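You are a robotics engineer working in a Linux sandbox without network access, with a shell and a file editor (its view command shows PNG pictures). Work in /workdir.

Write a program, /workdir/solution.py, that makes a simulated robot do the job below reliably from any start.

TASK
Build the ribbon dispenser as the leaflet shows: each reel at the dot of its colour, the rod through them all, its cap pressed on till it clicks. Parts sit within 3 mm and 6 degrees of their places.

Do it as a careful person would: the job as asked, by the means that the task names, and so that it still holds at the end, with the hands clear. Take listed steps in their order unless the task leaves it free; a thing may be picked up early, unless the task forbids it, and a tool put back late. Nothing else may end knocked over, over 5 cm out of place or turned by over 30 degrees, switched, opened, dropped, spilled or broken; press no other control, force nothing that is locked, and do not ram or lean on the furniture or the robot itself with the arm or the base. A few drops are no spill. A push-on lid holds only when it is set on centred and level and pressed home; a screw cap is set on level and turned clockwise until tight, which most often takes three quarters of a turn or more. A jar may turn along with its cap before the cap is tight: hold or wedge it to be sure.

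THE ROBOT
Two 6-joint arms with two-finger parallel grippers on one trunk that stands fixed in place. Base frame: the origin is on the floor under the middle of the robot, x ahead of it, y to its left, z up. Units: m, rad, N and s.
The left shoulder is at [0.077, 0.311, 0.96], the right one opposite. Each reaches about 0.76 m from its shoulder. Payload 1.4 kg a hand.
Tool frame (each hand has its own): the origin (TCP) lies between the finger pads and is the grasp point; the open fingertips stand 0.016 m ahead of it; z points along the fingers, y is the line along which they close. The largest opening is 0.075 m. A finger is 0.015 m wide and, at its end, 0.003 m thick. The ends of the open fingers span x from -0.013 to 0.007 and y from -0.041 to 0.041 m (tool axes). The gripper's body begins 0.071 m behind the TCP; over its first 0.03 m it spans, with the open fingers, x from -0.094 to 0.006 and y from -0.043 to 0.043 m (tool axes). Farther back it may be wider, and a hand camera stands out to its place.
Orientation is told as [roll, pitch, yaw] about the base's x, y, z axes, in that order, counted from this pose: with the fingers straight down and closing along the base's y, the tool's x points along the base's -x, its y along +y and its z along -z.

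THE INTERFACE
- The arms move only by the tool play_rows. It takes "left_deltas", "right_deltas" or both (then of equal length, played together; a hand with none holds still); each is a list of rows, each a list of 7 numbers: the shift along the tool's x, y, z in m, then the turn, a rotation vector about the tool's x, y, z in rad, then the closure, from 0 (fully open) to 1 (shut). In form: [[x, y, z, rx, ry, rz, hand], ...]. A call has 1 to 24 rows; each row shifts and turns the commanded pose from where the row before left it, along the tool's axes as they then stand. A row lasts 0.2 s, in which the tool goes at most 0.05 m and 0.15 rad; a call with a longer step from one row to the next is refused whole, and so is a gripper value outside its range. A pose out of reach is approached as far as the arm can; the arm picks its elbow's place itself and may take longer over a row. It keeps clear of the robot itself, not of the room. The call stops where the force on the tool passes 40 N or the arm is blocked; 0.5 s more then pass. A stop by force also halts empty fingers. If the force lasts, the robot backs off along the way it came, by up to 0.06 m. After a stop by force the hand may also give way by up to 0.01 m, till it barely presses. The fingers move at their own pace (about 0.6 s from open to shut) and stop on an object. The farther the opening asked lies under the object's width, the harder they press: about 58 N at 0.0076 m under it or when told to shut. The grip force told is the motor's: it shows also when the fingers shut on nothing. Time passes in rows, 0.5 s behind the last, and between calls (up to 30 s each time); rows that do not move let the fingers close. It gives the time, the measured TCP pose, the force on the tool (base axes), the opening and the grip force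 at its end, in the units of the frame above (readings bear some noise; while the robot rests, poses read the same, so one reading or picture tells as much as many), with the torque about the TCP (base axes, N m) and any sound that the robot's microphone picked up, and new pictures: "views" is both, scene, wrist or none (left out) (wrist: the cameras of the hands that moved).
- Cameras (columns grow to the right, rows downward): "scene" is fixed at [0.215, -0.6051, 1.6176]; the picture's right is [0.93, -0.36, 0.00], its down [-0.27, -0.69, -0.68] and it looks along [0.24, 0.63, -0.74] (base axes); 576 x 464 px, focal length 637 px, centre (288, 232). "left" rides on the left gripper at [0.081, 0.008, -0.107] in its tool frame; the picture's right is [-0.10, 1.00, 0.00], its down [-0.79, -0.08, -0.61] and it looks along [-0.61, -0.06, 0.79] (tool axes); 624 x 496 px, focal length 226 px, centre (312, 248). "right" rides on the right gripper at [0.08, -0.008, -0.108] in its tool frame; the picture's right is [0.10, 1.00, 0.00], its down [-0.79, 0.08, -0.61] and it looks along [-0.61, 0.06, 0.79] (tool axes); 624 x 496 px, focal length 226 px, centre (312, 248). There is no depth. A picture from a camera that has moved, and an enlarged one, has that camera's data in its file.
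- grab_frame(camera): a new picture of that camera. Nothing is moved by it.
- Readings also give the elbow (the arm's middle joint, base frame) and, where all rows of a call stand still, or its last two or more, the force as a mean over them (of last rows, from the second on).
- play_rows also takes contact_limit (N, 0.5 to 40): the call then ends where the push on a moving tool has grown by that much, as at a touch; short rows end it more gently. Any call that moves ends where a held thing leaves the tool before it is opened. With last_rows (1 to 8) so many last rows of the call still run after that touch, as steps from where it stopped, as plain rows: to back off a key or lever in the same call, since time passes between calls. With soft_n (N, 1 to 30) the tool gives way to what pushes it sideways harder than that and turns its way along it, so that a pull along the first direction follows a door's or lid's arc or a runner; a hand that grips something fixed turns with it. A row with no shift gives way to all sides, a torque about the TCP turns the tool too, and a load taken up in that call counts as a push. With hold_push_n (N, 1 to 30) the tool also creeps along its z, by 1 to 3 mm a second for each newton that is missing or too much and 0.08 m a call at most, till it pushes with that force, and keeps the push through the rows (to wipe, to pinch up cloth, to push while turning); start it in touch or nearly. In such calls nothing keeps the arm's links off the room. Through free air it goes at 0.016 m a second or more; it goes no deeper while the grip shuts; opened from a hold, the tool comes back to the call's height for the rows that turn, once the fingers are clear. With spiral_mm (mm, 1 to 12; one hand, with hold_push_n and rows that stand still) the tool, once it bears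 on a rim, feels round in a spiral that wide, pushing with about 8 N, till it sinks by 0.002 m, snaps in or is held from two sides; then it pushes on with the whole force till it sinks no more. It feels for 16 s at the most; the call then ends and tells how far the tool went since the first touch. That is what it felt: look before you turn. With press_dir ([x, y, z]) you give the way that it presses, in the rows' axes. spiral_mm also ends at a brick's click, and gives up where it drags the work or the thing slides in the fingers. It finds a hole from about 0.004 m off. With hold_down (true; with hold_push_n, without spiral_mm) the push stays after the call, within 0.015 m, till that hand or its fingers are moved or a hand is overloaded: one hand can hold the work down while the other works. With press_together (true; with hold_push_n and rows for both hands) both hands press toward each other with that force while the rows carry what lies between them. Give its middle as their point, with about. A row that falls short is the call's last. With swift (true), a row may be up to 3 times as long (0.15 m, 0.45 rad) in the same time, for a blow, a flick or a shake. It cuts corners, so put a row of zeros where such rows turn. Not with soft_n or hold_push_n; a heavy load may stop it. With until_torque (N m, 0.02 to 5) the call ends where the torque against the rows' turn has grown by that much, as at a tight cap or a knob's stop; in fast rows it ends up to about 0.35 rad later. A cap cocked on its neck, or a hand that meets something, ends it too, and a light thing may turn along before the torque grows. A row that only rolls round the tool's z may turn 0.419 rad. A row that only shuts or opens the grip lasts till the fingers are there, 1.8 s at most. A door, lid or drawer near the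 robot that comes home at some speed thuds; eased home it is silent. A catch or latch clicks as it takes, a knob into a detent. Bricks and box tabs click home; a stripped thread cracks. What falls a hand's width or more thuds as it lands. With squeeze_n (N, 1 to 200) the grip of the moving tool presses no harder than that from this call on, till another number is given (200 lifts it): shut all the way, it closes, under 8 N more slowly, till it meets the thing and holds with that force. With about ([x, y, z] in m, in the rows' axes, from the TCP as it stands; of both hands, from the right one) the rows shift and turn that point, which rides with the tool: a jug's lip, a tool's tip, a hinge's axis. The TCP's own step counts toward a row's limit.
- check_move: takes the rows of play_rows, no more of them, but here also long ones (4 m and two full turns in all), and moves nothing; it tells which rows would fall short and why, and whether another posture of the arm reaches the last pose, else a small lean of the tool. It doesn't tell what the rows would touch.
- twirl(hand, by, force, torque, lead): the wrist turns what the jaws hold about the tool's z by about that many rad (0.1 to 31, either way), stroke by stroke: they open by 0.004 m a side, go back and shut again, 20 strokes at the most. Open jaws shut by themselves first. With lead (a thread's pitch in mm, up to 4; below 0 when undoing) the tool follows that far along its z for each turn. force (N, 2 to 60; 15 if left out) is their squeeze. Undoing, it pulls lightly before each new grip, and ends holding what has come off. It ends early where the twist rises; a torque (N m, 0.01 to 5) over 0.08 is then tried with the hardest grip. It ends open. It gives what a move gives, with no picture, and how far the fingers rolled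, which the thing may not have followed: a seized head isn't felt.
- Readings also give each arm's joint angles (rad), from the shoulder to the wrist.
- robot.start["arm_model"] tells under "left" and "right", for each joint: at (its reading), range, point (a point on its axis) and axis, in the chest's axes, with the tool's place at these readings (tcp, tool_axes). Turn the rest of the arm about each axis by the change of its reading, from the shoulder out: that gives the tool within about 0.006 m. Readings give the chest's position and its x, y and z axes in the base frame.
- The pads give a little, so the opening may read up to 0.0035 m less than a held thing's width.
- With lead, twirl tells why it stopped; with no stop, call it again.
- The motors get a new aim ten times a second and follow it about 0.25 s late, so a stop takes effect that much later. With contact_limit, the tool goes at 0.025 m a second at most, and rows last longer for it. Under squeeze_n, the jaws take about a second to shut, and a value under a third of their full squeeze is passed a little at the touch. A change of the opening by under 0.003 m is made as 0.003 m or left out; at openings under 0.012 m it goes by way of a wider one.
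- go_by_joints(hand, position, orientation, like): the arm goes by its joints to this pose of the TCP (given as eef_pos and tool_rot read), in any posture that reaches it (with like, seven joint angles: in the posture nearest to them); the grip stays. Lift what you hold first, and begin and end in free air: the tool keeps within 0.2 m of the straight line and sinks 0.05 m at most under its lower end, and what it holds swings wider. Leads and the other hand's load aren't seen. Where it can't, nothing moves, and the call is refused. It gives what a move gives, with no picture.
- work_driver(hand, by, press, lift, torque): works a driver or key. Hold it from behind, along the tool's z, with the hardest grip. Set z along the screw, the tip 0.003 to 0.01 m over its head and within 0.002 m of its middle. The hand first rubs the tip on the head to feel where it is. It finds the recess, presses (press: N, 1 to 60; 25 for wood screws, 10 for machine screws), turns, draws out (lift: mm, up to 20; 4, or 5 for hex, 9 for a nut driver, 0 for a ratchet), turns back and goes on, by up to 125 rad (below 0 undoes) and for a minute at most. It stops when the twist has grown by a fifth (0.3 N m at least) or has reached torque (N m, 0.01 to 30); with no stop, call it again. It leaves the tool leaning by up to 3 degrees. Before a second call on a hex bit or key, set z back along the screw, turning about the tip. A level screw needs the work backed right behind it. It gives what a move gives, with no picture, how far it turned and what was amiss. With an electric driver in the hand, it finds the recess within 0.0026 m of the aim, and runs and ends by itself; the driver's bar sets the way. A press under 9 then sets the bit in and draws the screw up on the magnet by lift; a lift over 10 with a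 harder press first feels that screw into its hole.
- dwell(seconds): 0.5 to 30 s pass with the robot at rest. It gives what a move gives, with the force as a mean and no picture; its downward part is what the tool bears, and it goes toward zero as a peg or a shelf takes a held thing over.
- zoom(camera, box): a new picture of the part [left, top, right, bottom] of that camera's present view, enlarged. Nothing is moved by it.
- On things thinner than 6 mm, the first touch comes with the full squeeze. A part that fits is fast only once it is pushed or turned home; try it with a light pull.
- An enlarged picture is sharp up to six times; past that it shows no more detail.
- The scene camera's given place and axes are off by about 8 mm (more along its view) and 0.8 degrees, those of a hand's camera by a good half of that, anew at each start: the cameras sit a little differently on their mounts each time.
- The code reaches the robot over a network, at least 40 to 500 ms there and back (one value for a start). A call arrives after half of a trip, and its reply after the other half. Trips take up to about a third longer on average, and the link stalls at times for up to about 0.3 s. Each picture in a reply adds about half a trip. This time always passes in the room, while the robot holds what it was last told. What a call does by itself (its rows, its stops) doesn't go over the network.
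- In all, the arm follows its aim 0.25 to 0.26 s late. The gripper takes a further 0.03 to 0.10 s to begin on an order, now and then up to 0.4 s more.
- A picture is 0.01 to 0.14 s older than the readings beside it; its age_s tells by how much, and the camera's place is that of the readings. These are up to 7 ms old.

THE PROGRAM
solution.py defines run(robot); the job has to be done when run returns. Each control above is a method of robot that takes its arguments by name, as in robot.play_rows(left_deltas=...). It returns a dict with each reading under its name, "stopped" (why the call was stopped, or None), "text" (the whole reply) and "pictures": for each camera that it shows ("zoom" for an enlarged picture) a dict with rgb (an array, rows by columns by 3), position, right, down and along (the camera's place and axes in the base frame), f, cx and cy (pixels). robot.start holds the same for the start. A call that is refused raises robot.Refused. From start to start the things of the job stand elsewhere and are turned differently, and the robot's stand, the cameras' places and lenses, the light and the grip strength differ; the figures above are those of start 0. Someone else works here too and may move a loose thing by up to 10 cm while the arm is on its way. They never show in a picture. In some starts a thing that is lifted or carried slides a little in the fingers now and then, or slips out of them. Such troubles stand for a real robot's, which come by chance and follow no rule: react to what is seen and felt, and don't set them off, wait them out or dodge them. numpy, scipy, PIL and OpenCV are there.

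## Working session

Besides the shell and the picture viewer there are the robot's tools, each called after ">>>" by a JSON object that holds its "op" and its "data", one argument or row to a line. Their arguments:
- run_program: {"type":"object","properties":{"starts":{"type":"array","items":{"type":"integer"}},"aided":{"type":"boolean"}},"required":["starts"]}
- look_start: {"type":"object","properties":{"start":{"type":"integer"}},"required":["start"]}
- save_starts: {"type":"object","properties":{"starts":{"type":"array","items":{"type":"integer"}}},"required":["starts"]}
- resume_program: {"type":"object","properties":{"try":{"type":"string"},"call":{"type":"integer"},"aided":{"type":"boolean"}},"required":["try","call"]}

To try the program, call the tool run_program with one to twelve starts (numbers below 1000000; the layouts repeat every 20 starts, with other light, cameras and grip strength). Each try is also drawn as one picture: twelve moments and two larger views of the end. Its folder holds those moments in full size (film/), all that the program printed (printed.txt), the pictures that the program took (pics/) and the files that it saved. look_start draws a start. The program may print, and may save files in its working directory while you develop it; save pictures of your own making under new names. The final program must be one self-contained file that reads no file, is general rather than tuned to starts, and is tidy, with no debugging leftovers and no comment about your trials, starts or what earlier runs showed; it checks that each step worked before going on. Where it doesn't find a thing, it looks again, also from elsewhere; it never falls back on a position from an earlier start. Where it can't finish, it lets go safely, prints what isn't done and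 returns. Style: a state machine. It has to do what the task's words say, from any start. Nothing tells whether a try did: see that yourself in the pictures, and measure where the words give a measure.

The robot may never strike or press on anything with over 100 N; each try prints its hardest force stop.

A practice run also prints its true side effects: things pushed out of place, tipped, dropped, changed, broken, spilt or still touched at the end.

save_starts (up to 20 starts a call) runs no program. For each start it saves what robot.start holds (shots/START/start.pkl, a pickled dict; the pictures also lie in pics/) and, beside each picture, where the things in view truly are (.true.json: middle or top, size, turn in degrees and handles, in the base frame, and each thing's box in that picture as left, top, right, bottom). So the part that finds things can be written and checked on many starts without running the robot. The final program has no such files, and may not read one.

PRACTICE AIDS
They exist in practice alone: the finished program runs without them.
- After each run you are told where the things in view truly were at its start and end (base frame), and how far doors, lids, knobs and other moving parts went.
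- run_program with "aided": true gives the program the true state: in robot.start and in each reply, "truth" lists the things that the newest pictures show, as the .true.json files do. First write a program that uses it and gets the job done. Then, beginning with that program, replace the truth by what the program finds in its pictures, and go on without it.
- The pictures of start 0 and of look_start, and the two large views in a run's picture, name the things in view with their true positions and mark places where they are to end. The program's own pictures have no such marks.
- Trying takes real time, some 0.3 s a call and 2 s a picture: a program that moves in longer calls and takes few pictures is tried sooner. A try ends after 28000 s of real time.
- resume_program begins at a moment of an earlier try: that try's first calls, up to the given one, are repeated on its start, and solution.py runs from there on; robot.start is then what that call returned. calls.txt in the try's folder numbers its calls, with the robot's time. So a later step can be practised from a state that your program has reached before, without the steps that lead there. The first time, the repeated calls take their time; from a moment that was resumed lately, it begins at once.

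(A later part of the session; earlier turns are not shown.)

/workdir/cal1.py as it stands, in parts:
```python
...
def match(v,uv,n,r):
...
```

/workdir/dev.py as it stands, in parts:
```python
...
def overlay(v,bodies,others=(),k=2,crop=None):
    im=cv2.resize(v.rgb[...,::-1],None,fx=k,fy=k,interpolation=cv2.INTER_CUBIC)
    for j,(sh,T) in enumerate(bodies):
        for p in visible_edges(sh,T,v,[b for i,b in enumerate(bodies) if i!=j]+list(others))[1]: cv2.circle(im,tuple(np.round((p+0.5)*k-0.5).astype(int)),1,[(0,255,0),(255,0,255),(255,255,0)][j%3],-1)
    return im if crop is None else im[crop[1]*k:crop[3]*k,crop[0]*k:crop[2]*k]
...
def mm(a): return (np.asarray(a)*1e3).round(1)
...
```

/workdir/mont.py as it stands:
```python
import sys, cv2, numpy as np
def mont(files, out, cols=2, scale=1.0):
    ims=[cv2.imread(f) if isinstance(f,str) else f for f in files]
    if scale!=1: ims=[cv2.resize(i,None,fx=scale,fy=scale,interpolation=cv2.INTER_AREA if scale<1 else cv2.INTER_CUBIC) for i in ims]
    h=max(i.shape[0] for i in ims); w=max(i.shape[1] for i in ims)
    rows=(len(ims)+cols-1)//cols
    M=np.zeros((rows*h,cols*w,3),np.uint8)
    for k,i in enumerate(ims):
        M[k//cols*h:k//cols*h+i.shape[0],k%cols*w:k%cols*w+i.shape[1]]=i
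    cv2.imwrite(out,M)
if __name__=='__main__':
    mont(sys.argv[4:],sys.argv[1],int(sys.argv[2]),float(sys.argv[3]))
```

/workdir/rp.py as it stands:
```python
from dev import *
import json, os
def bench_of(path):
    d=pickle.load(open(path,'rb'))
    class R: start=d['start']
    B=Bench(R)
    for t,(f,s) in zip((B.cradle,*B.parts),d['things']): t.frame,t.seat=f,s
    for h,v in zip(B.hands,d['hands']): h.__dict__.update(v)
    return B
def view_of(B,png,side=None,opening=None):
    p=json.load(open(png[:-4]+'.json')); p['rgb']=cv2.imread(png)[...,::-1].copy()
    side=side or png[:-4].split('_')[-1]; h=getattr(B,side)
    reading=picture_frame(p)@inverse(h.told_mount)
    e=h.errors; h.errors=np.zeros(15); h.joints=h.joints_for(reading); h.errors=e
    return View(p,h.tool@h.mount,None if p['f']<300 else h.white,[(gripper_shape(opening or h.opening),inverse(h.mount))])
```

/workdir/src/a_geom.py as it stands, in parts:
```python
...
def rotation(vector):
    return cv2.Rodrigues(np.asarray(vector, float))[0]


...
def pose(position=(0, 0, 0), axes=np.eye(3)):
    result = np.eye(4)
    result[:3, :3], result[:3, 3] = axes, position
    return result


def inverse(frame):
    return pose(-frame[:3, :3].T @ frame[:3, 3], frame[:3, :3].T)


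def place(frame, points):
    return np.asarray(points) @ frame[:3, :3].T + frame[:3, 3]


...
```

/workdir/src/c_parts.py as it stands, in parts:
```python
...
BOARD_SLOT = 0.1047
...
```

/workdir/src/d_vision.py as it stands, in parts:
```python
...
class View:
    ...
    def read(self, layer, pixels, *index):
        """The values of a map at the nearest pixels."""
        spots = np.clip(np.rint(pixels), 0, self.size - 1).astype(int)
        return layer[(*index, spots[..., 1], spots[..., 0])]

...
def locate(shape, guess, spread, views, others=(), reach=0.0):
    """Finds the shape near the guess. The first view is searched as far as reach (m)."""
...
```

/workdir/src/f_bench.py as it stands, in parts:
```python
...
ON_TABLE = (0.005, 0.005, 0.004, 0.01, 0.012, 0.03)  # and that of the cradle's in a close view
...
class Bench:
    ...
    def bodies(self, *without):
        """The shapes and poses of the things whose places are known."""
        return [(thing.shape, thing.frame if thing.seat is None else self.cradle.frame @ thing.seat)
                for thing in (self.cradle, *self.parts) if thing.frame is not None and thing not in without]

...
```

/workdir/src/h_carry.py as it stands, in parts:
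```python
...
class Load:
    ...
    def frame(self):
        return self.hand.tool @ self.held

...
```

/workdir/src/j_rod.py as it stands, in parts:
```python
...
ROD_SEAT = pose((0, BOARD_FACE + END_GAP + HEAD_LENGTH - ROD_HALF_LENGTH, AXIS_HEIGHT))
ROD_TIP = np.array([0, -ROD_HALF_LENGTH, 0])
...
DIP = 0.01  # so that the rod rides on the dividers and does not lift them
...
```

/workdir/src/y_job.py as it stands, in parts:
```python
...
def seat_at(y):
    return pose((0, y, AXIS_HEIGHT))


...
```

```bash
cd /workdir
echo "== 8"; tail -14 runs/031_start8/notes.txt | cut -c1-190; echo "== 13"; grep -v dwell runs/031_start13/notes.txt | tail -78 | cut -c1-150 | head -48; echo "== 4"; tail -12 runs/031_start4/notes.txt | cut -c1-150
```

```text
== 8
[413]    low [-0.5  0.7 31.2 -2.2 -3.3 -0.7] 30.8 [-0.7  0.   1.9]
[414]    low [-1.8 -0.1 19.8 -2.2 -3.3 -3.7] 20.3 [0.1 1.1 0.5]
[415]    low [-0.3 -0.9 12.  -2.2 -3.3 -1.7] 9.8 [-0.2 -0.7  1.8]
[418] close view left 0.91 414 [ 0.8  0.4  0.7 -2.8 -0.   1.9]
[418]    offset orange reel 0.93 184 [ 1.4 -1.4 -2.1  5.1  0.6  1.1]
[418] ===== fit_reels 845
[420] REPLY play_rows left hand out of reach, approached as far as the arm can: row 9 (row 9: the arm would meet the robot's body; short by 0.004 m and 0.0 rad) []
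[421] REPLY play_rows left hand out of reach, approached as far as the arm can: row 2 (row 2: the arm would meet the robot's body; short by 0.011 m and 0.0 rad) []
[422] inspect purple reel 0.86 184 [ 1.5 -0.7 -1.7  1.3 -0.1 -0.2]
[425] REPLY play_rows left hand out of reach, approached as far as the arm can: row 5 (row 5: the arm would meet the robot's body; short by 0.006 m and 0.0 rad) []
[426] REPLY play_rows left hand out of reach, approached as far as the arm can: row 4 (row 4: the arm would meet the robot's body; short by 0.004 m and 0.0 rad) []
[427] REPLY play_rows left hand out of reach, approached as far as the arm can: row 9 (row 9: the arm would meet the robot's body; short by 0.008 m and 0.0 rad) []
[431] SETBACK the purple reel is not between the fingers
[431] STATE setback
== 13
[283]    offset divider 0.95 91 [ -0.5   0.1  -1.4 -14.8   4.2   2. ]
[283] ===== fit_dividers 622
[288] inspect divider 0.92 127 [ 1.4 -1.  -1.4 -6.7 -2.7 -9.2]
[292] taken [ 0.4 -1.  -0.2 -0.8 -1.3  2.6] [-0.2  0.3 -0.  -0.1 -0.   0. ] 0.0052
[298] close view right 0.9 568 [-1.1  0.9 -1.4  0.3  1.4  2.5]
[299] close view left 0.95 559 [-0.1 -0.1  1.4 -1.4  1.7  0.7]
[299] measure 0.96 152 [-0.6  0.   1.4 -3.2  3.8 -2.5]
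[302]    hover [ 1.8 -0.3 19.3]
[303]    lower [ 2.   0.1 11. ] [  2. -80.   0.] [-0.1  0.2  4.5]
[304]    lower [-0.6 -0.7  3.7] [-5. -4.  0.] [-3.9 -4.2 -1.2]
[305]    lower [-0.2 -0.5 -1.1] [-3. -6.  1.] [-1.3 -1.   5.3]
[309] close view right 0.9 533 [ 0.3 -0.1  1.1  1.  -0.5 -0.3]
[309]    offset divider 0.95 111 [-0.8  0.1 -1.  -0.9 -1.2  2.8]
[309] ===== fit_dividers 662
[314] inspect divider 0.96 127 [ 1.2 -1.2 -1.3 -7.4 -1.  -6.3]
[317] taken [-0.7  0.2 -0.2  4.4 -3.7  4.9] [-0.  -0.3 -0.8 -4.2 -3.9 -1.4] 0.0052
[323] close view right 0.86 571 [ 0.1 -0.6 -1.3 -0.8  2.1 -1.6]
[324] close view left 0.94 560 [-0.5  1.   1.6 -1.1  1.6  2.1]
[324] measure 0.94 152 [-0.6  0.1  2.4 -4.8 -1.2 -2.6]
[328]    hover [ 2.6 -0.3 19.9]
[329]    lower [ 3.4  0.9 11.4] [  4. -88.   2.] [0.3 0.  4.1]
[330]    lower [ 2.2  0.2 14.3] [  6. -20.   0.] [-3.5 -2.8  3.7]
[332] close view right 0.89 518 [-0.4  0.3  0.9  1.5  0.4  0.2]
[333] close view left 0.94 537 [-0.2  0.9  0.8 -1.5  1.4  1.8]
[333] measure 0.97 150 [ 0.2 -0.1 -0.   0.   4.5 -3. ]
[339]    hover [ 1.8  0.1 20. ]
[340]    lower [ 6.1  3.6 13.4] [ 12. -94.  -5.] [ 0.9 -0.8  2.9]
[341]    lower [ 6.8  5.4 13.1] [ 25. -35.   1.] [-4.9 -3.5  3.5]
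[343] close view right 0.9 520 [ 0.1  0.   0.3  0.7 -0.5 -0.1]
[344] close view left 0.94 541 [-0.7  0.7  0.5 -2.6  2.8  1.8]
[344] measure 0.93 150 [-0.1  0.  -0.   0.1 -2.6 -0.4]
[350]    hover [ 2.9  1.4 21.1]
[351]    lower [ 4.3  3.3 14.2] [  4. -86.   4.] [ 0.4 -0.2  5.6]
[352]    lower [ 2.9  2.9 14.3] [ 18. -17.   2.] [-2.6 -2.4  4. ]
[354] close view right 0.89 518 [-0.2  0.6 -0.1 -2.3 -1.7  3.3]
[355] close view left 0.95 541 [-0.5  0.   0.6 -0.2  3.3 -1.7]
[355] measure 0.95 150 [ 0.2 -0.   0.   0.6  4.8 -0.7]
[356]    hover [ 2.7 -0.7 18.5]
[357]    lower [ 5.1 -0.4 10.1] [  5. -89.   1.] [-2.4 -1.4  2.3]
[358]    lower [ 4.7 -0.2 12.7] [  4. -29.   4.] [-3.3 -3.4  3.7]
[360] close view right 0.89 522 [ 0.1 -0.2  0.2  2.1  1.7 -3.7]
[361] close view left 0.94 540 [-0.7  0.2  0.4 -1.9  2.1  1.8]
[361] measure 0.95 150 [-0.1 -0.  -0.1 -1.1 -0.2  0.1]
[362]    hover [ 4.7  0.3 18.3]
[363]    lower [ 3.2 -1.9 14.2] [ -4. -75.   0.] [-1.3 -1.7  5.6]
[364]    lower [ 1.9 -1.5 14.2] [  2. -18.   2.] [-3.1 -2.5  4.2]
[366] close view right 0.9 519 [-1.2  1.2 -0.6  0.6  0.8  4.6]
[367] close view left 0.95 547 [ 0.4 -1.   0.9 -2.6  1.7 -3.1]
== 4
[425] inspect blue reel 0.89 174 [ 4.9 -0.3 -2.  -1.5 -0.  -0.5]
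[429] taken [ 0.8  0.2  0.8 -0.7  4.3 -0.2] [-0.3  0.2 -0.7 -0.2  2.   0. ] 0.0238
[435] close view left 0.88 398 [-1.3 -1.3 -0.6  2.3  0.6 -2.6]
[439]    hover [ 0.5  0.2 51.7 -1.1  0.1 -0.5]
[440]    low [-0.2  0.1 39.2  2.7  3.3 -2.1] 41.3 [-3.2  3.3 -1.5]
[441]    low [ 0.7 -0.7 32.1  0.9  1.2 -1.3] 30.8 [0.  0.  0.8]
[442]    low [-0.  -0.4 19.9  2.9  1.3 -2.1] 20.3 [ 3.  -3.1  0. ]
[443]    low [ 0.1 -0.5 10.9 -0.   0.1 -1.4] 9.8 [-0.1 -0.1  1. ]
[446] close view left 0.89 347 [ 0.1  0.1  1.1 -1.7 -0.6 -0.3]
[446]    offset blue reel 0.78 184 [-3.3  1.2  6.1 -3.7  1.8 -0.8]
[446] SETBACK the blue reel does not sit right
[446] STATE setback
```

```bash
cd /workdir && python3 mont.py v/a.png 3 1 $(ls runs/031_start13/ov*_load.jpg | tail -2) $(ls runs/031_start4/ov*_unseated.jpg | tail -1) $(ls runs/031_start8/ov*_purple*.jpg | tail -1) $(ls runs/031_start8/ov*_setback.jpg | head -1) runs/031_start8/setback_scene.jpg
```

```text
(no output)
```

View /workdir/v/a.png

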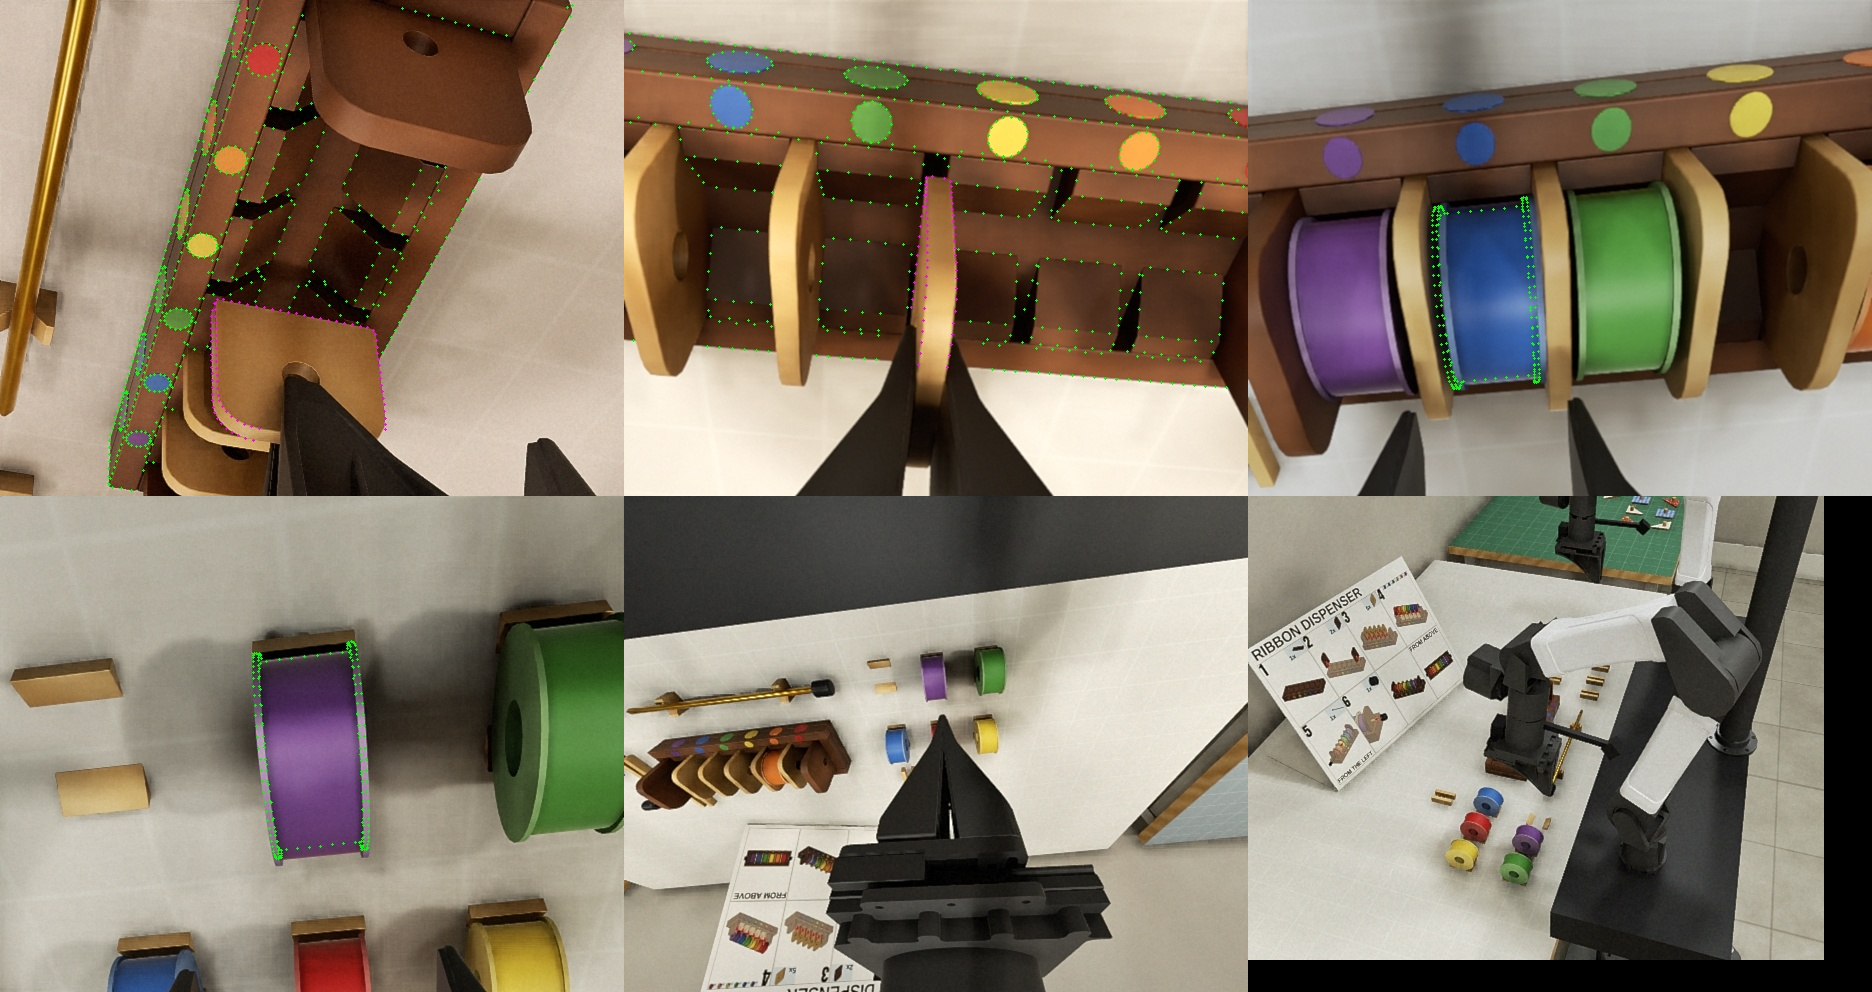

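```bash
cd /workdir && echo "== 15"; tail -9 runs/031_start15/notes.txt | cut -c1-150; echo "== 5"; grep -v "dwell\|close view" runs/031_start5/notes.txt | sed -n '/===== fit_rod/,$p' | cut -c1-130; grep -l "other arm" runs/031_*/notes.txt; grep -h -B2 -A2 "other arm" runs/031_*/notes.txt | cut -c1-100
python3 - <<'EOF'
import re,glob
for f in sorted(glob.glob('runs/031_start*/notes.txt')):
    t=open(f).read(); parts=re.split(r'===== ',t); out=[]
    for p in parts:
        if p.startswith(('fit_boards','fit_dividers','fit_reels')) and 'hover' in p: out.append(p[4]+str(p.count('hover')))
    print(f.split('/')[1],' '.join(out))
EOF
```

```text
== 15
[420] inspect orange reel 0.92 169 [ 3.  -0.3 -2.5 -0.8 -0.1 -9.5]
[423] taken [-0.1  0.1 -0.3  1.8  0.1  0.3] [-1.2  0.2 -1.6 -2.6  2.5  1.7] 0.0237
[428] close view left 0.91 476 [-0.7 -0.3 -1.7 -4.3  8.3 -1.4]
[429]    hover [ 0.4 -0.6 52.2  1.4 -1.  -5.9]
[430]    low [-0.5 -0.1 40.6  3.8  1.9  0.4] 41.3 [ 0.4 -0.4  1.4]
[431]    low [-0.4 -0.5 30.6  1.6  0.2  0.2] 30.8 [-1.2  0.5  1.2]
[432] REPLY play_rows stopped in row 3 (left hand): the held thing left the tool; the commanded pose is now the measured one ['stopped in row 3 (left 
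[432] SETBACK the orange reel has slipped out of the fingers
[432] STATE setback
== 5
[593] ===== fit_rod 1140
[593] STATE fit_rod
[597] inspect rod 0.95 155 [ 0.5 -0.3 -0.7 -6.4  0.3 -3.5]
[600] taken [-0.8 -1.3 -0.5  6.5  1.5  1.6] [ 0.3 -0.1  0.1  0.1 -1.7  1.1] 0.0189
[610] measure 0.96 253 [ 0.9 -0.3 -2.1  3.6 -0.1  0.6]
[615] poised [  0.4 238.5   0.3] [ 0.5 -4.  -3.1] [ 0.7  0.  -2.4] 0.0189
[620] in 221.5 [  0.2 227.4  -2.6] [ 11.6 -11.7   3.4] [-3.2  4.3  0.2] 0.0189
[625] in 210.3 [  1.  227.6  -2.1] [ 4.4  5.1 21.6] [ 2.8  4.3 -2.3] 0.0189
[626] back [ -5.1 231.3   4.3] [ -7.1   9.8 -11.4] [-5.2 -2.2  0.2] 0.0189
[631] in 214.3 [ -1.8 227.1   3.6] [-5.  -0.2 -0.5] [-2.3  1.4  0.3] 0.0189
[632] back [  0.4 230.4   4.9] [-8.2  8.3  1.3] [-3.1 -2.2  0.3] 0.0189
[635] in 213.4 [ -0.2 226.6   1.4] [ 1.3 -0.2 13.2] [ 3.1  4.1 -1.2] 0.0189
[636] back [ -0.6 230.7   3.8] [-5.   5.7 -2.4] [-4.9 -2.1 -0.6] 0.0189
[638] in 213.7 [  0.7 224.7  -1.5] [  5.2 -11.1   2. ] [ 4.   9.5 -1.7] 0.0189
[639] back [ -2.9 228.8   1.5] [ 1.   7.7 -7.4] [-4.5 -2.   0.7] 0.0189
[644] in 211.8 [ -0.9 221.9 -11.6] [ 35.7 -16.7  -2.7] [-1.7 10.4 -1.1] 0.0189
[645] back [ -3.  224.7  -2.8] [  5.5  11.1 -10.5] [-4.1  0.8 -1. ] 0.0189
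[650] in 207.7 [  6.3 194.3  17. ] [-53.6  17.5 -54.9] [ 2.6  0.7 -3.8] 0.0189
[655] in 177.0 [  1.7 174.6   1.2] [28.8  0.9  0.2] [-2.5 -1.6 -0.8] 0.0189
[660] in 157.5 [ -1.9 156.4  -1.1] [25.3 11.4 -0.9] [-1.3 -1.8 -0.2] 0.0189
[663] in 139.3 [  1.7 141.   -5.5] [30.6  6.8  4.3] [-1.5 -1.2 -1.3] 0.0189
[666] in 123.9 [  1.5 123.   -0.4] [9.1 3.2 5.2] [ 0.5  0.3 -2.2] 0.0189
[671] in 106.0 [  2.2 106.1  -0.9] [15.5 -4.7  2.8] [0.  1.1 0.1] 0.0189
[673] in 89.0 [ 0.5 86.6  0.2] [ 5.2 -0.6  3.1] [-0.4  1.2  1.7] 0.0189
[675] in 69.6 [ 1.  71.6 -6.2] [21.4 -1.3  1.5] [1.1 2.8 0.5] 0.0189
[680] in 54.5 [-0.4 53.4 -0.2] [ 2.7 -2.3 -1.4] [ 0.6 -0.3  0.8] 0.0189
[685] in 36.4 [-0.8 38.3 -7.1] [18.6 -4.3 -1.9] [ 0.6  0.7 -0.1] 0.0189
[690] in 21.2 [ 2.4 22.2 -2. ] [ 6.2 -1.1  3.9] [0.9 3.2 1.9] 0.0189
[693] in 5.2 [ 2.5  8.3 -7. ] [17.3 -0.1  6.7] [-0.2  5.8  0.8] 0.0189
[696] in -1.0 [ 1.9  2.7 -6.3] [14.   6.   6.8] [-3.6  5.5  1.7] 0.0189
[697] back [-5.3  6.9  0.8] [-10.8   6.   -9.4] [ 1.3 -1.2 -0.1] 0.0189
[702] in -1.0 [-1.  -1.   1.2] [-19.4  -1.3  -1.7] [0.5 4.9 1.7] 0.0191
[705]    offset rod 0.38 71 [-1.9 -1.3  0.  32.8  0.5 36.3]
[705] SETBACK the rod does not sit right
[705] STATE setback
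runs/031_start0/notes.txt
[462] inspect divider 0.93 128 [1.1 0.2 0.1 1.8 1.  6.6]
[465] taken [-0.6 -0.3 -0.3 -2.4 -1.9  1.7] [ 0.1 -0.4 -0.1 -0.   0.1 -2. ] 0.0052
[469] REPLY play_rows right hand out of reach, approached as far as the arm can: row 12 (row 12: the
[471] close view right 0.86 399 [-1.3  1.8 -1.1 -0.8  0.6  1. ]
[472] close view left 0.93 291 [-0.  -1.7 -1.3 -3.8  6.5 -0.1]
--
[490] ===== fit_reels 1057
[490] STATE fit_reels
[491] REPLY play_rows right hand out of reach, approached as far as the arm can: row 3 (row 3: the a
[497] inspect orange reel 0.92 184 [ 1.9 -0.3 -2.2  1.7  0.6 -5.3]
[500] taken [ 0.5  0.7  0.2 -1.7  0.7  0.6] [-1.   0.4 -2.3 -1.3  3.9  1.8] 0.0237
031_start0 b3 b1 d6 d1 d2 d1 d1 r1 r1 r1 r1 r1 r1
031_start1 b1 b1 d1 d1 d6 d4 d1 r1 r1 r1 r1 r1 r1
031_start12 b2 b1 d1 d1 d1 d1 d2 r1 r1 r1 r1 r1 r1
031_start13 b8 b1 d6 d1 d10
031_start14 b1 b1 d1 d6 d1 d6 d2 r1 r1 r1 r1 r1 r1
031_start15 b1 b6 d4 d2 d2 d1 d4 r1
031_start2 b1 b1 d1 d1 d1 d1 d1 r1 r1 r1 r1 r1 r2
031_start4 b1 b1 d6 d1 d1 d1 d1 r1 r2 r1 r1
031_start5 b6 b1 d6 d1 d2 d2 d1 r1 r1 r1 r1 r1 r1
031_start6 b1 b6 d1 d3 d1 d1 d1 r1 r2 r1 r2 r1 r1
031_start8 b6 b6 d1 d1 d1 d1 d1 r1
031_start9 b1 b2 d6 d1 d1 d1 d1 r1 r2 r1 r1 r1 r1
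```

```bash
cd /workdir && python3 - <<'EOF'
import re,glob,numpy as np
np.set_printoptions(precision=1,suppress=True,linewidth=200)
R=[]
for f in sorted(glob.glob('runs/031_start*/notes.txt')):
    for p in re.split(r'===== ',open(f).read()):
        if p.startswith(('fit_boards','fit_dividers')):
            for t in p.split('hover')[1:]:
                v=lambda s:np.array(s.split(),float)
                hv=v(re.match(r' \[(.*?)\]',t).group(1)); L=[(v(a),v(b)) for a,b in re.findall(r'lower \[(.*?)\] \[(.*?)\]',t)]
                R.append((p[4]=='b',*hv[:2],*L[0][0],*L[1][0],L[1][1][1],len(L)==3 and L[2][0][2]<3))
R=np.array(R,float); print(len(R),R[:,-1].mean())
for name,c,bins in (('x hover',1,[-9,-1,0,1,2,3,4,9]),('x low1',3,[-9,-1,0,1,2,3,4,5,9]),('x low2',6,[-9,-2,-1,0,1,2,3,9]),('y low1',4,[-9,-3,-2,-1,0,1,2,3,9]),('z low1',5,[0,8,10,11,12,13,14,20])):
    print(name,' '.join(f"[{a},{b}):{int(R[m,-1].sum())}/{m.sum()}" for a,b in zip(bins,bins[1:]) for m in [(R[:,c]>=a)&(R[:,c]<b)]))
print('drift low1-hover',(R[:,3:5]-R[:,1:3]).mean(0),(R[:,3:5]-R[:,1:3]).std(0))
print('final x of successes',np.percentile(R[R[:,-1]==1,6],[5,25,50,75,95]))
EOF
python3 mont.py v/a.png 3 1 $(ls runs/031_start5/ov*_load.jpg | tail -2) $(ls runs/031_start5/ov*_unseated.jpg | tail -1)
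```

```text
185 0.43783783783783786
x hover [-9,-1):1/1 [-1,0):10/10 [0,1):6/8 [1,2):25/48 [2,3):33/77 [3,4):5/24 [4,9):1/17
x low1 [-9,-1):0/0 [-1,0):2/3 [0,1):21/22 [1,2):32/39 [2,3):20/48 [3,4):5/40 [4,5):1/14 [5,9):0/19
x low2 [-9,-2):0/0 [-2,-1):5/5 [-1,0):51/53 [0,1):22/23 [1,2):3/20 [2,3):0/40 [3,9):0/44
y low1 [-9,-3):1/1 [-3,-2):1/2 [-2,-1):9/20 [-1,0):30/53 [0,1):32/75 [1,2):8/28 [2,3):0/2 [3,9):0/4
z low1 [0,8):10/10 [8,10):28/36 [10,11):14/56 [11,12):14/45 [12,13):2/6 [13,14):2/7 [14,20):11/25
drift low1-hover [0.4 0.2] [1.3 1.1]
final x of successes [-1.1 -0.6 -0.3  0.2  0.8]
```

View /workdir/v/a.png

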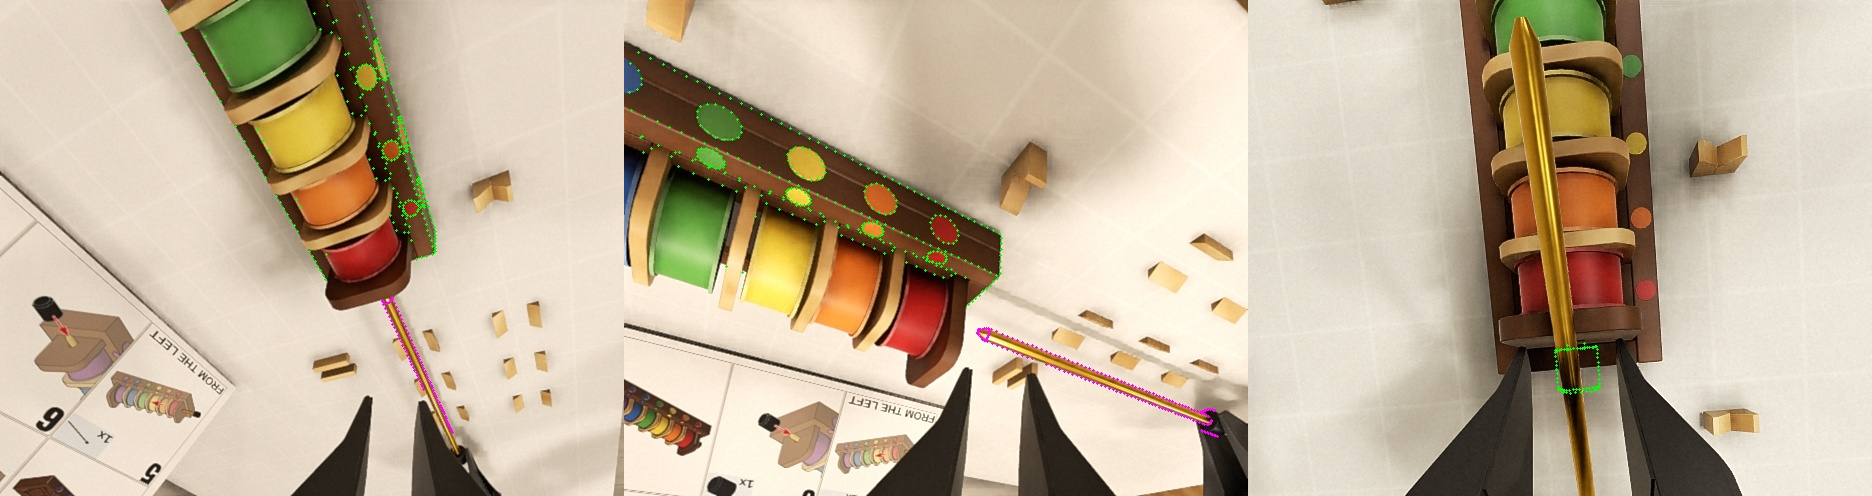

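```bash
cd /workdir && grep -n "zoom" runs/031_start5/calls.txt | awk '$1+0>0' | tail -28 | head -12 | tr '\n' ' '; F=($(ls runs/031_start5/pics/*_zoom.png | tail -22)); echo ${F[@]:0:10} | tr ' ' '\n' | xargs -n1 basename | tr '\n' ' '; python3 mont.py v/a.png 4 0.75 ${F[@]:1:8}
```

```text
572:572 911.0 s zoom 584:584 930.0 s zoom 593:593 942.1 s zoom 597:597 950.8 s zoom 607:607 969.0 s zoom 610:610 974.0 s zoom 611:611 974.9 s zoom 620:620 985.8 s zoom 625:625 991.6 s zoom 631:631 999.0 s zoom 635:635 1004.0 s zoom 638:638 1007.7 s zoom 666_zoom.png 675_zoom.png 680_zoom.png 686_zoom.png 690_zoom.png 693_zoom.png 699_zoom.png 706_zoom.png 711_zoom.png 716_zoom.png 
```

View /workdir/v/a.png

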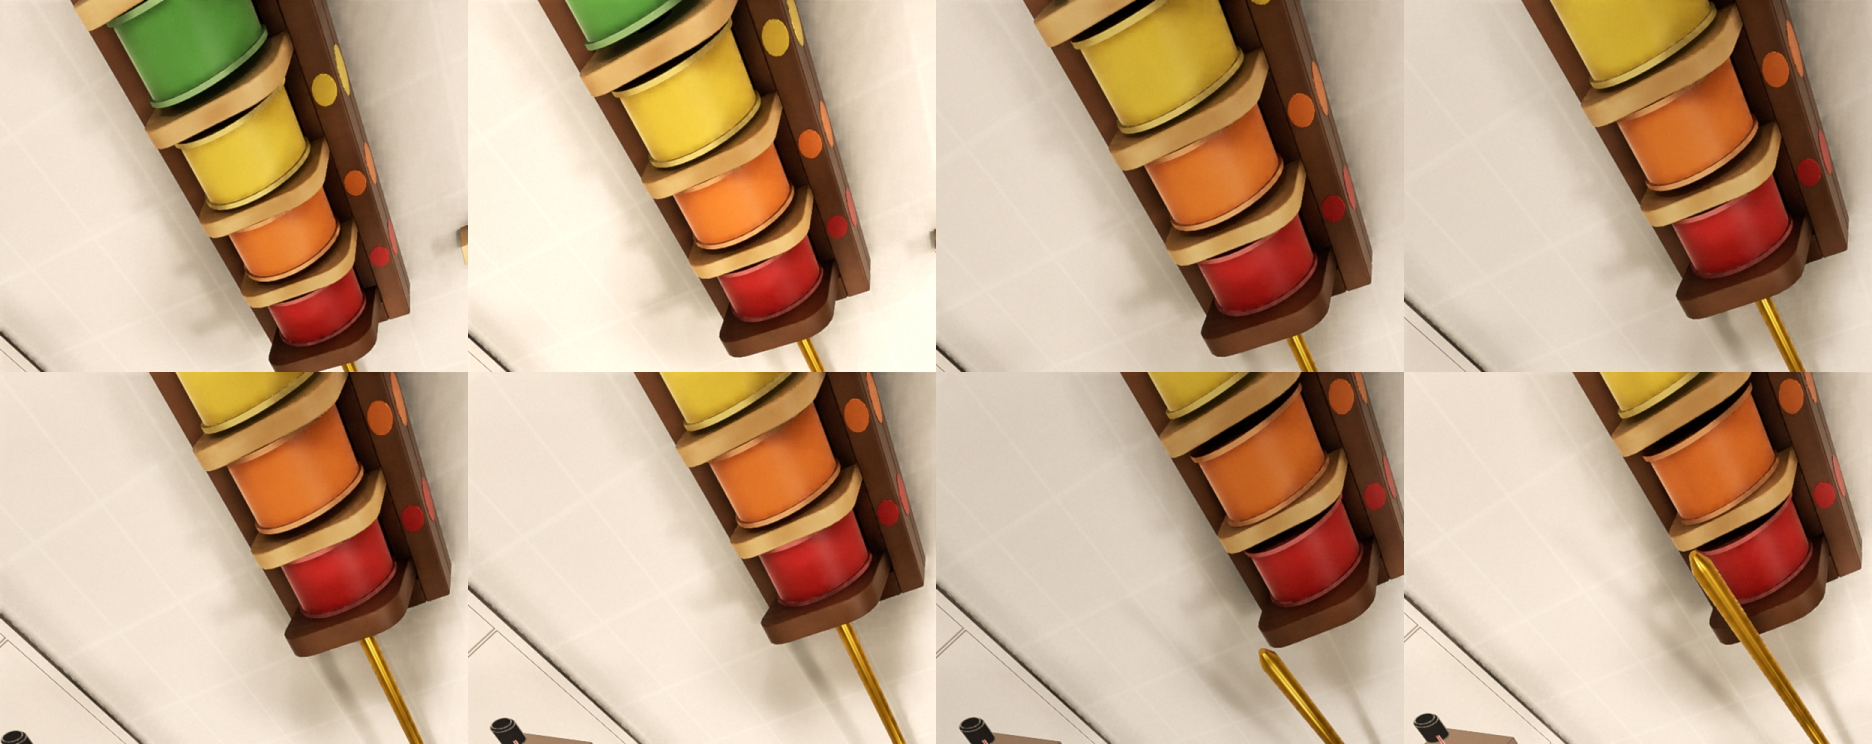

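```bash
cd /workdir && cat > t27.py <<'EOF'
from rp import *
run='031_start5'; B=bench_of(f'runs/{run}/state_fit_rod.pkl'); c=B.cradle
bel={675:([0.2,227.4,-2.6],[11.6,-11.7,3.4]),680:([1,227.6,-2.1],[4.4,5.1,21.6]),686:([-1.8,227.1,3.6],[-5,0,-.5]),690:([-.2,226.6,1.4],[1.3,0,13.2]),693:([.7,224.7,-1.5],[5.2,-11,2]),699:([-.9,221.9,-11.6],[35.7,-16,-2.7])}
ims=[]
for n,(p,r) in bel.items():
    v=view_of(B,f'runs/{run}/pics/{n}_zoom.png','right',0.075)
    s=locate(c.shape,c.frame,ON_TABLE,[v],B.bodies(c,B.rod),0.025); c.frame=s.frame
    g=c.frame@ROD_SEAT@pose(ROD_TIP+np.array(p)/1e3,rotation(np.array(r)/1e3+DIP*X))@pose(-ROD_TIP)
    t=locate(B.rod.shape,g,(0.0003,0.0003,0.01,0.01,.001,.005),[v],B.bodies(B.rod),0.012)
    print(n,round(s.score,2),round(t.score,2),t.count,'tip',mm(place(inverse(c.frame@ROD_SEAT)@t.frame,ROD_TIP)-ROD_TIP),'believed',p)
    ims.append(overlay(v,[(B.rod.shape,g),(B.boards[0].shape,c.frame@seat_at(BOARD_SLOT))],B.bodies(B.rod,*B.boards),k=1)[200:,300:])
cv2.imwrite('v/a.png',np.hstack(ims))
EOF
python3 t27.py; for s in 0 1 2 6 9 12 14; do echo "== $s" $(sed -n '/===== fit_rod/,/fit_cap/p' runs/031_start$s/notes.txt | grep "measure\|back" | cut -c1-60 | sed 's/\[[0-9]*\] //' | tr -s ' '); done
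```

```text
675 0.91 0.0 0 tip [  0.2 227.4  -2.6] believed [0.2, 227.4, -2.6]
680 0.82 1.0 8 tip [  1.  227.6  -4.1] believed [1, 227.6, -2.1]
686 0.85 1.0 7 tip [ -1.8 227.1   3.9] believed [-1.8, 227.1, 3.6]
690 0.81 1.0 17 tip [  0.  226.5   7.4] believed [-0.2, 226.6, 1.4]
693 0.85 1.0 30 tip [  1.4 224.6   5.3] believed [0.7, 224.7, -1.5]
699 0.88 1.0 34 tip [  0.3 221.2   4.5] believed [-0.9, 221.9, -11.6]
== 0 measure 0.94 187 [ 1.8 1.5 -0.7 3.8 -0.2 18.2]
== 1 measure 0.89 262 [ 0.9 1.3 -2.4 7.7 -0.1 1.3]
== 2 measure 0.98 245 [ 4.3 -0.5 -2. -0.7 -0. 2.2]
== 6 measure 0.92 224 [ 2.6 1.9 -2.9 -9.1 0. -10. ]
== 9 measure 0.89 279 [ 2.1 -0.4 -1.6 -1.5 -0. 1.2]
== 12 measure 0.9 318 [ -0.7 -0.5 -4.4 4.2 0.1 -13.1]
== 14 measure 0.92 289 [ 0.5 -1.2 0.9 -7.5 0.1 -10.7]
```

View /workdir/v/a.png

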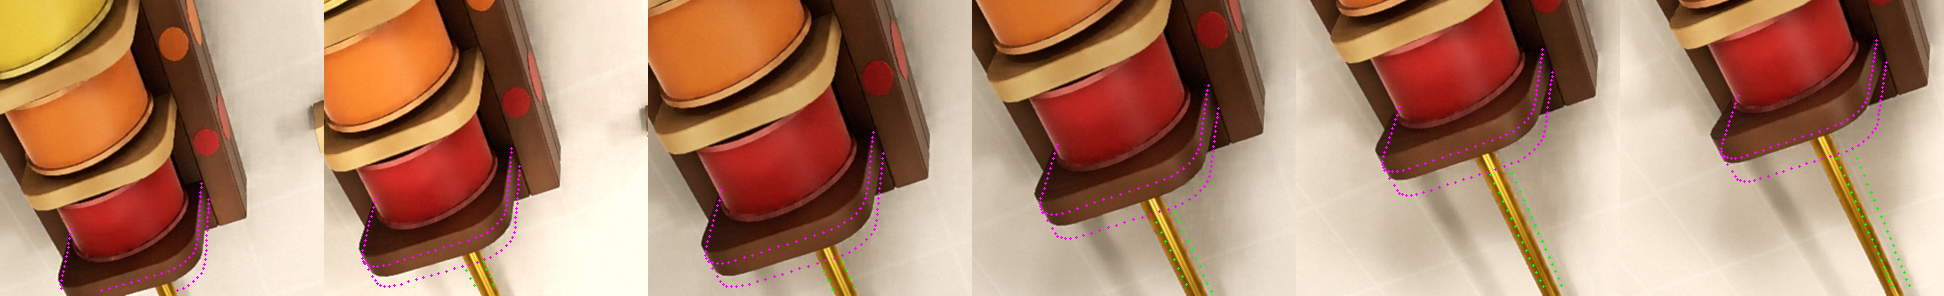

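```bash
cd /workdir
python3 - <<'EOF'
import re,glob,numpy as np
np.set_printoptions(precision=1,suppress=True,linewidth=200)
v=lambda s:np.array(s.split(),float)
for f in sorted(glob.glob('runs/031_start*/notes.txt')):
    t=open(f).read(); out=[]
    M=[(n,float(s),v(a)) for n,s,a in re.findall(r'\[(\d+)\] measure ([\d.]+) \d+ \[(.*?)\]',t)]
    big=[(n,s,a.round().tolist()) for n,s,a in M if np.abs(a[:3]).max()>3.5 or np.abs(a[3:]).max()>25]
    I=[(n,w,v(a)) for n,w,a in re.findall(r'\[(\d+)\] inspect (\D+) [\d.]+ \d+ \[(.*?)\]',t)]
    bi=[(n,w,a[:3].round().tolist()) for n,w,a in I if np.abs(a[:3]).max()>6]
    print(f.split('/')[1],'False:',t.count(' False'),'bad:',len(glob.glob(f[:-9]+'keep*close*')),big,bi)
EOF
grep -h "offset" runs/031_start*/notes.txt | sed 's/\[[0-9]*\] *offset //' | python3 -c "
import sys,re,numpy as np,collections
np.set_printoptions(precision=1,suppress=True)
D=collections.defaultdict(list)
for l in sys.stdin:
    m=re.match(r'(\D+) ([\d.]+) (\d+) \[(.*)\]',l); D[m.group(1).split()[-1]].append([float(m.group(2))*100,*map(float,m.group(4).split())])
for k,a in D.items(): a=np.array(a); print(k,len(a),'mean',a.mean(0),'sd',a.std(0),'minscore',a[:,0].min())
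"
```

```text
031_start0 False: 0 bad: 0 [('788', 0.66, [1.0, 6.0, 0.0, -1.0, -0.0, -4.0])] []
031_start1 False: 0 bad: 0 [('688', 0.72, [-0.0, 1.0, 4.0, -8.0, 0.0, -3.0])] []
031_start12 False: 0 bad: 0 [('561', 0.9, [-1.0, -0.0, -4.0, 4.0, 0.0, -13.0])] [('499', 'red reel', [6.0, 2.0, -2.0])]
031_start13 False: 0 bad: 0 [] []
031_start14 False: 0 bad: 0 [] []
031_start15 False: 0 bad: 0 [] [('133', 'end board', [7.0, -1.0, -0.0])]
031_start2 False: 0 bad: 0 [('419', 0.98, [4.0, -0.0, -2.0, -1.0, -0.0, 2.0])] []
031_start4 False: 0 bad: 0 [] []
031_start5 False: 0 bad: 0 [] []
031_start6 False: 0 bad: 0 [] []
031_start8 False: 0 bad: 0 [] [('98', 'cradle', [1.0, 7.0, 0.0])]
031_start9 False: 0 bad: 0 [] []
board 24 mean [86.3 -1.9  0.1  0.3  3.8  0.7  0.4] sd [ 8.7  1.   0.3  1.  12.   7.7 15.7] minscore 65.0
divider 57 mean [94.2 -0.4  0.1 -1.  -3.4  4.   2.6] sd [3.9 0.6 0.2 0.5 5.1 4.8 2.8] minscore 87.0
reel 53 mean [91.5  1.6 -0.2 -1.9 -2.2 -0.3 -0.2] sd [3.7 0.9 1.2 1.3 4.2 3.2 1.9] minscore 78.0
rod 15 mean [ 79.3   0.    0.6  -0.4 -31.5   1.4   5.1] sd [12.   0.8  1.4  0.7 22.8  2.4 11.1] minscore 38.0
cap 2 mean [ 77.5   1.1   1.8   2.4 -28.   -1.1   8.1] sd [ 7.5  0.1  0.8  1.   3.5 11.9 13.4] minscore 70.0
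```

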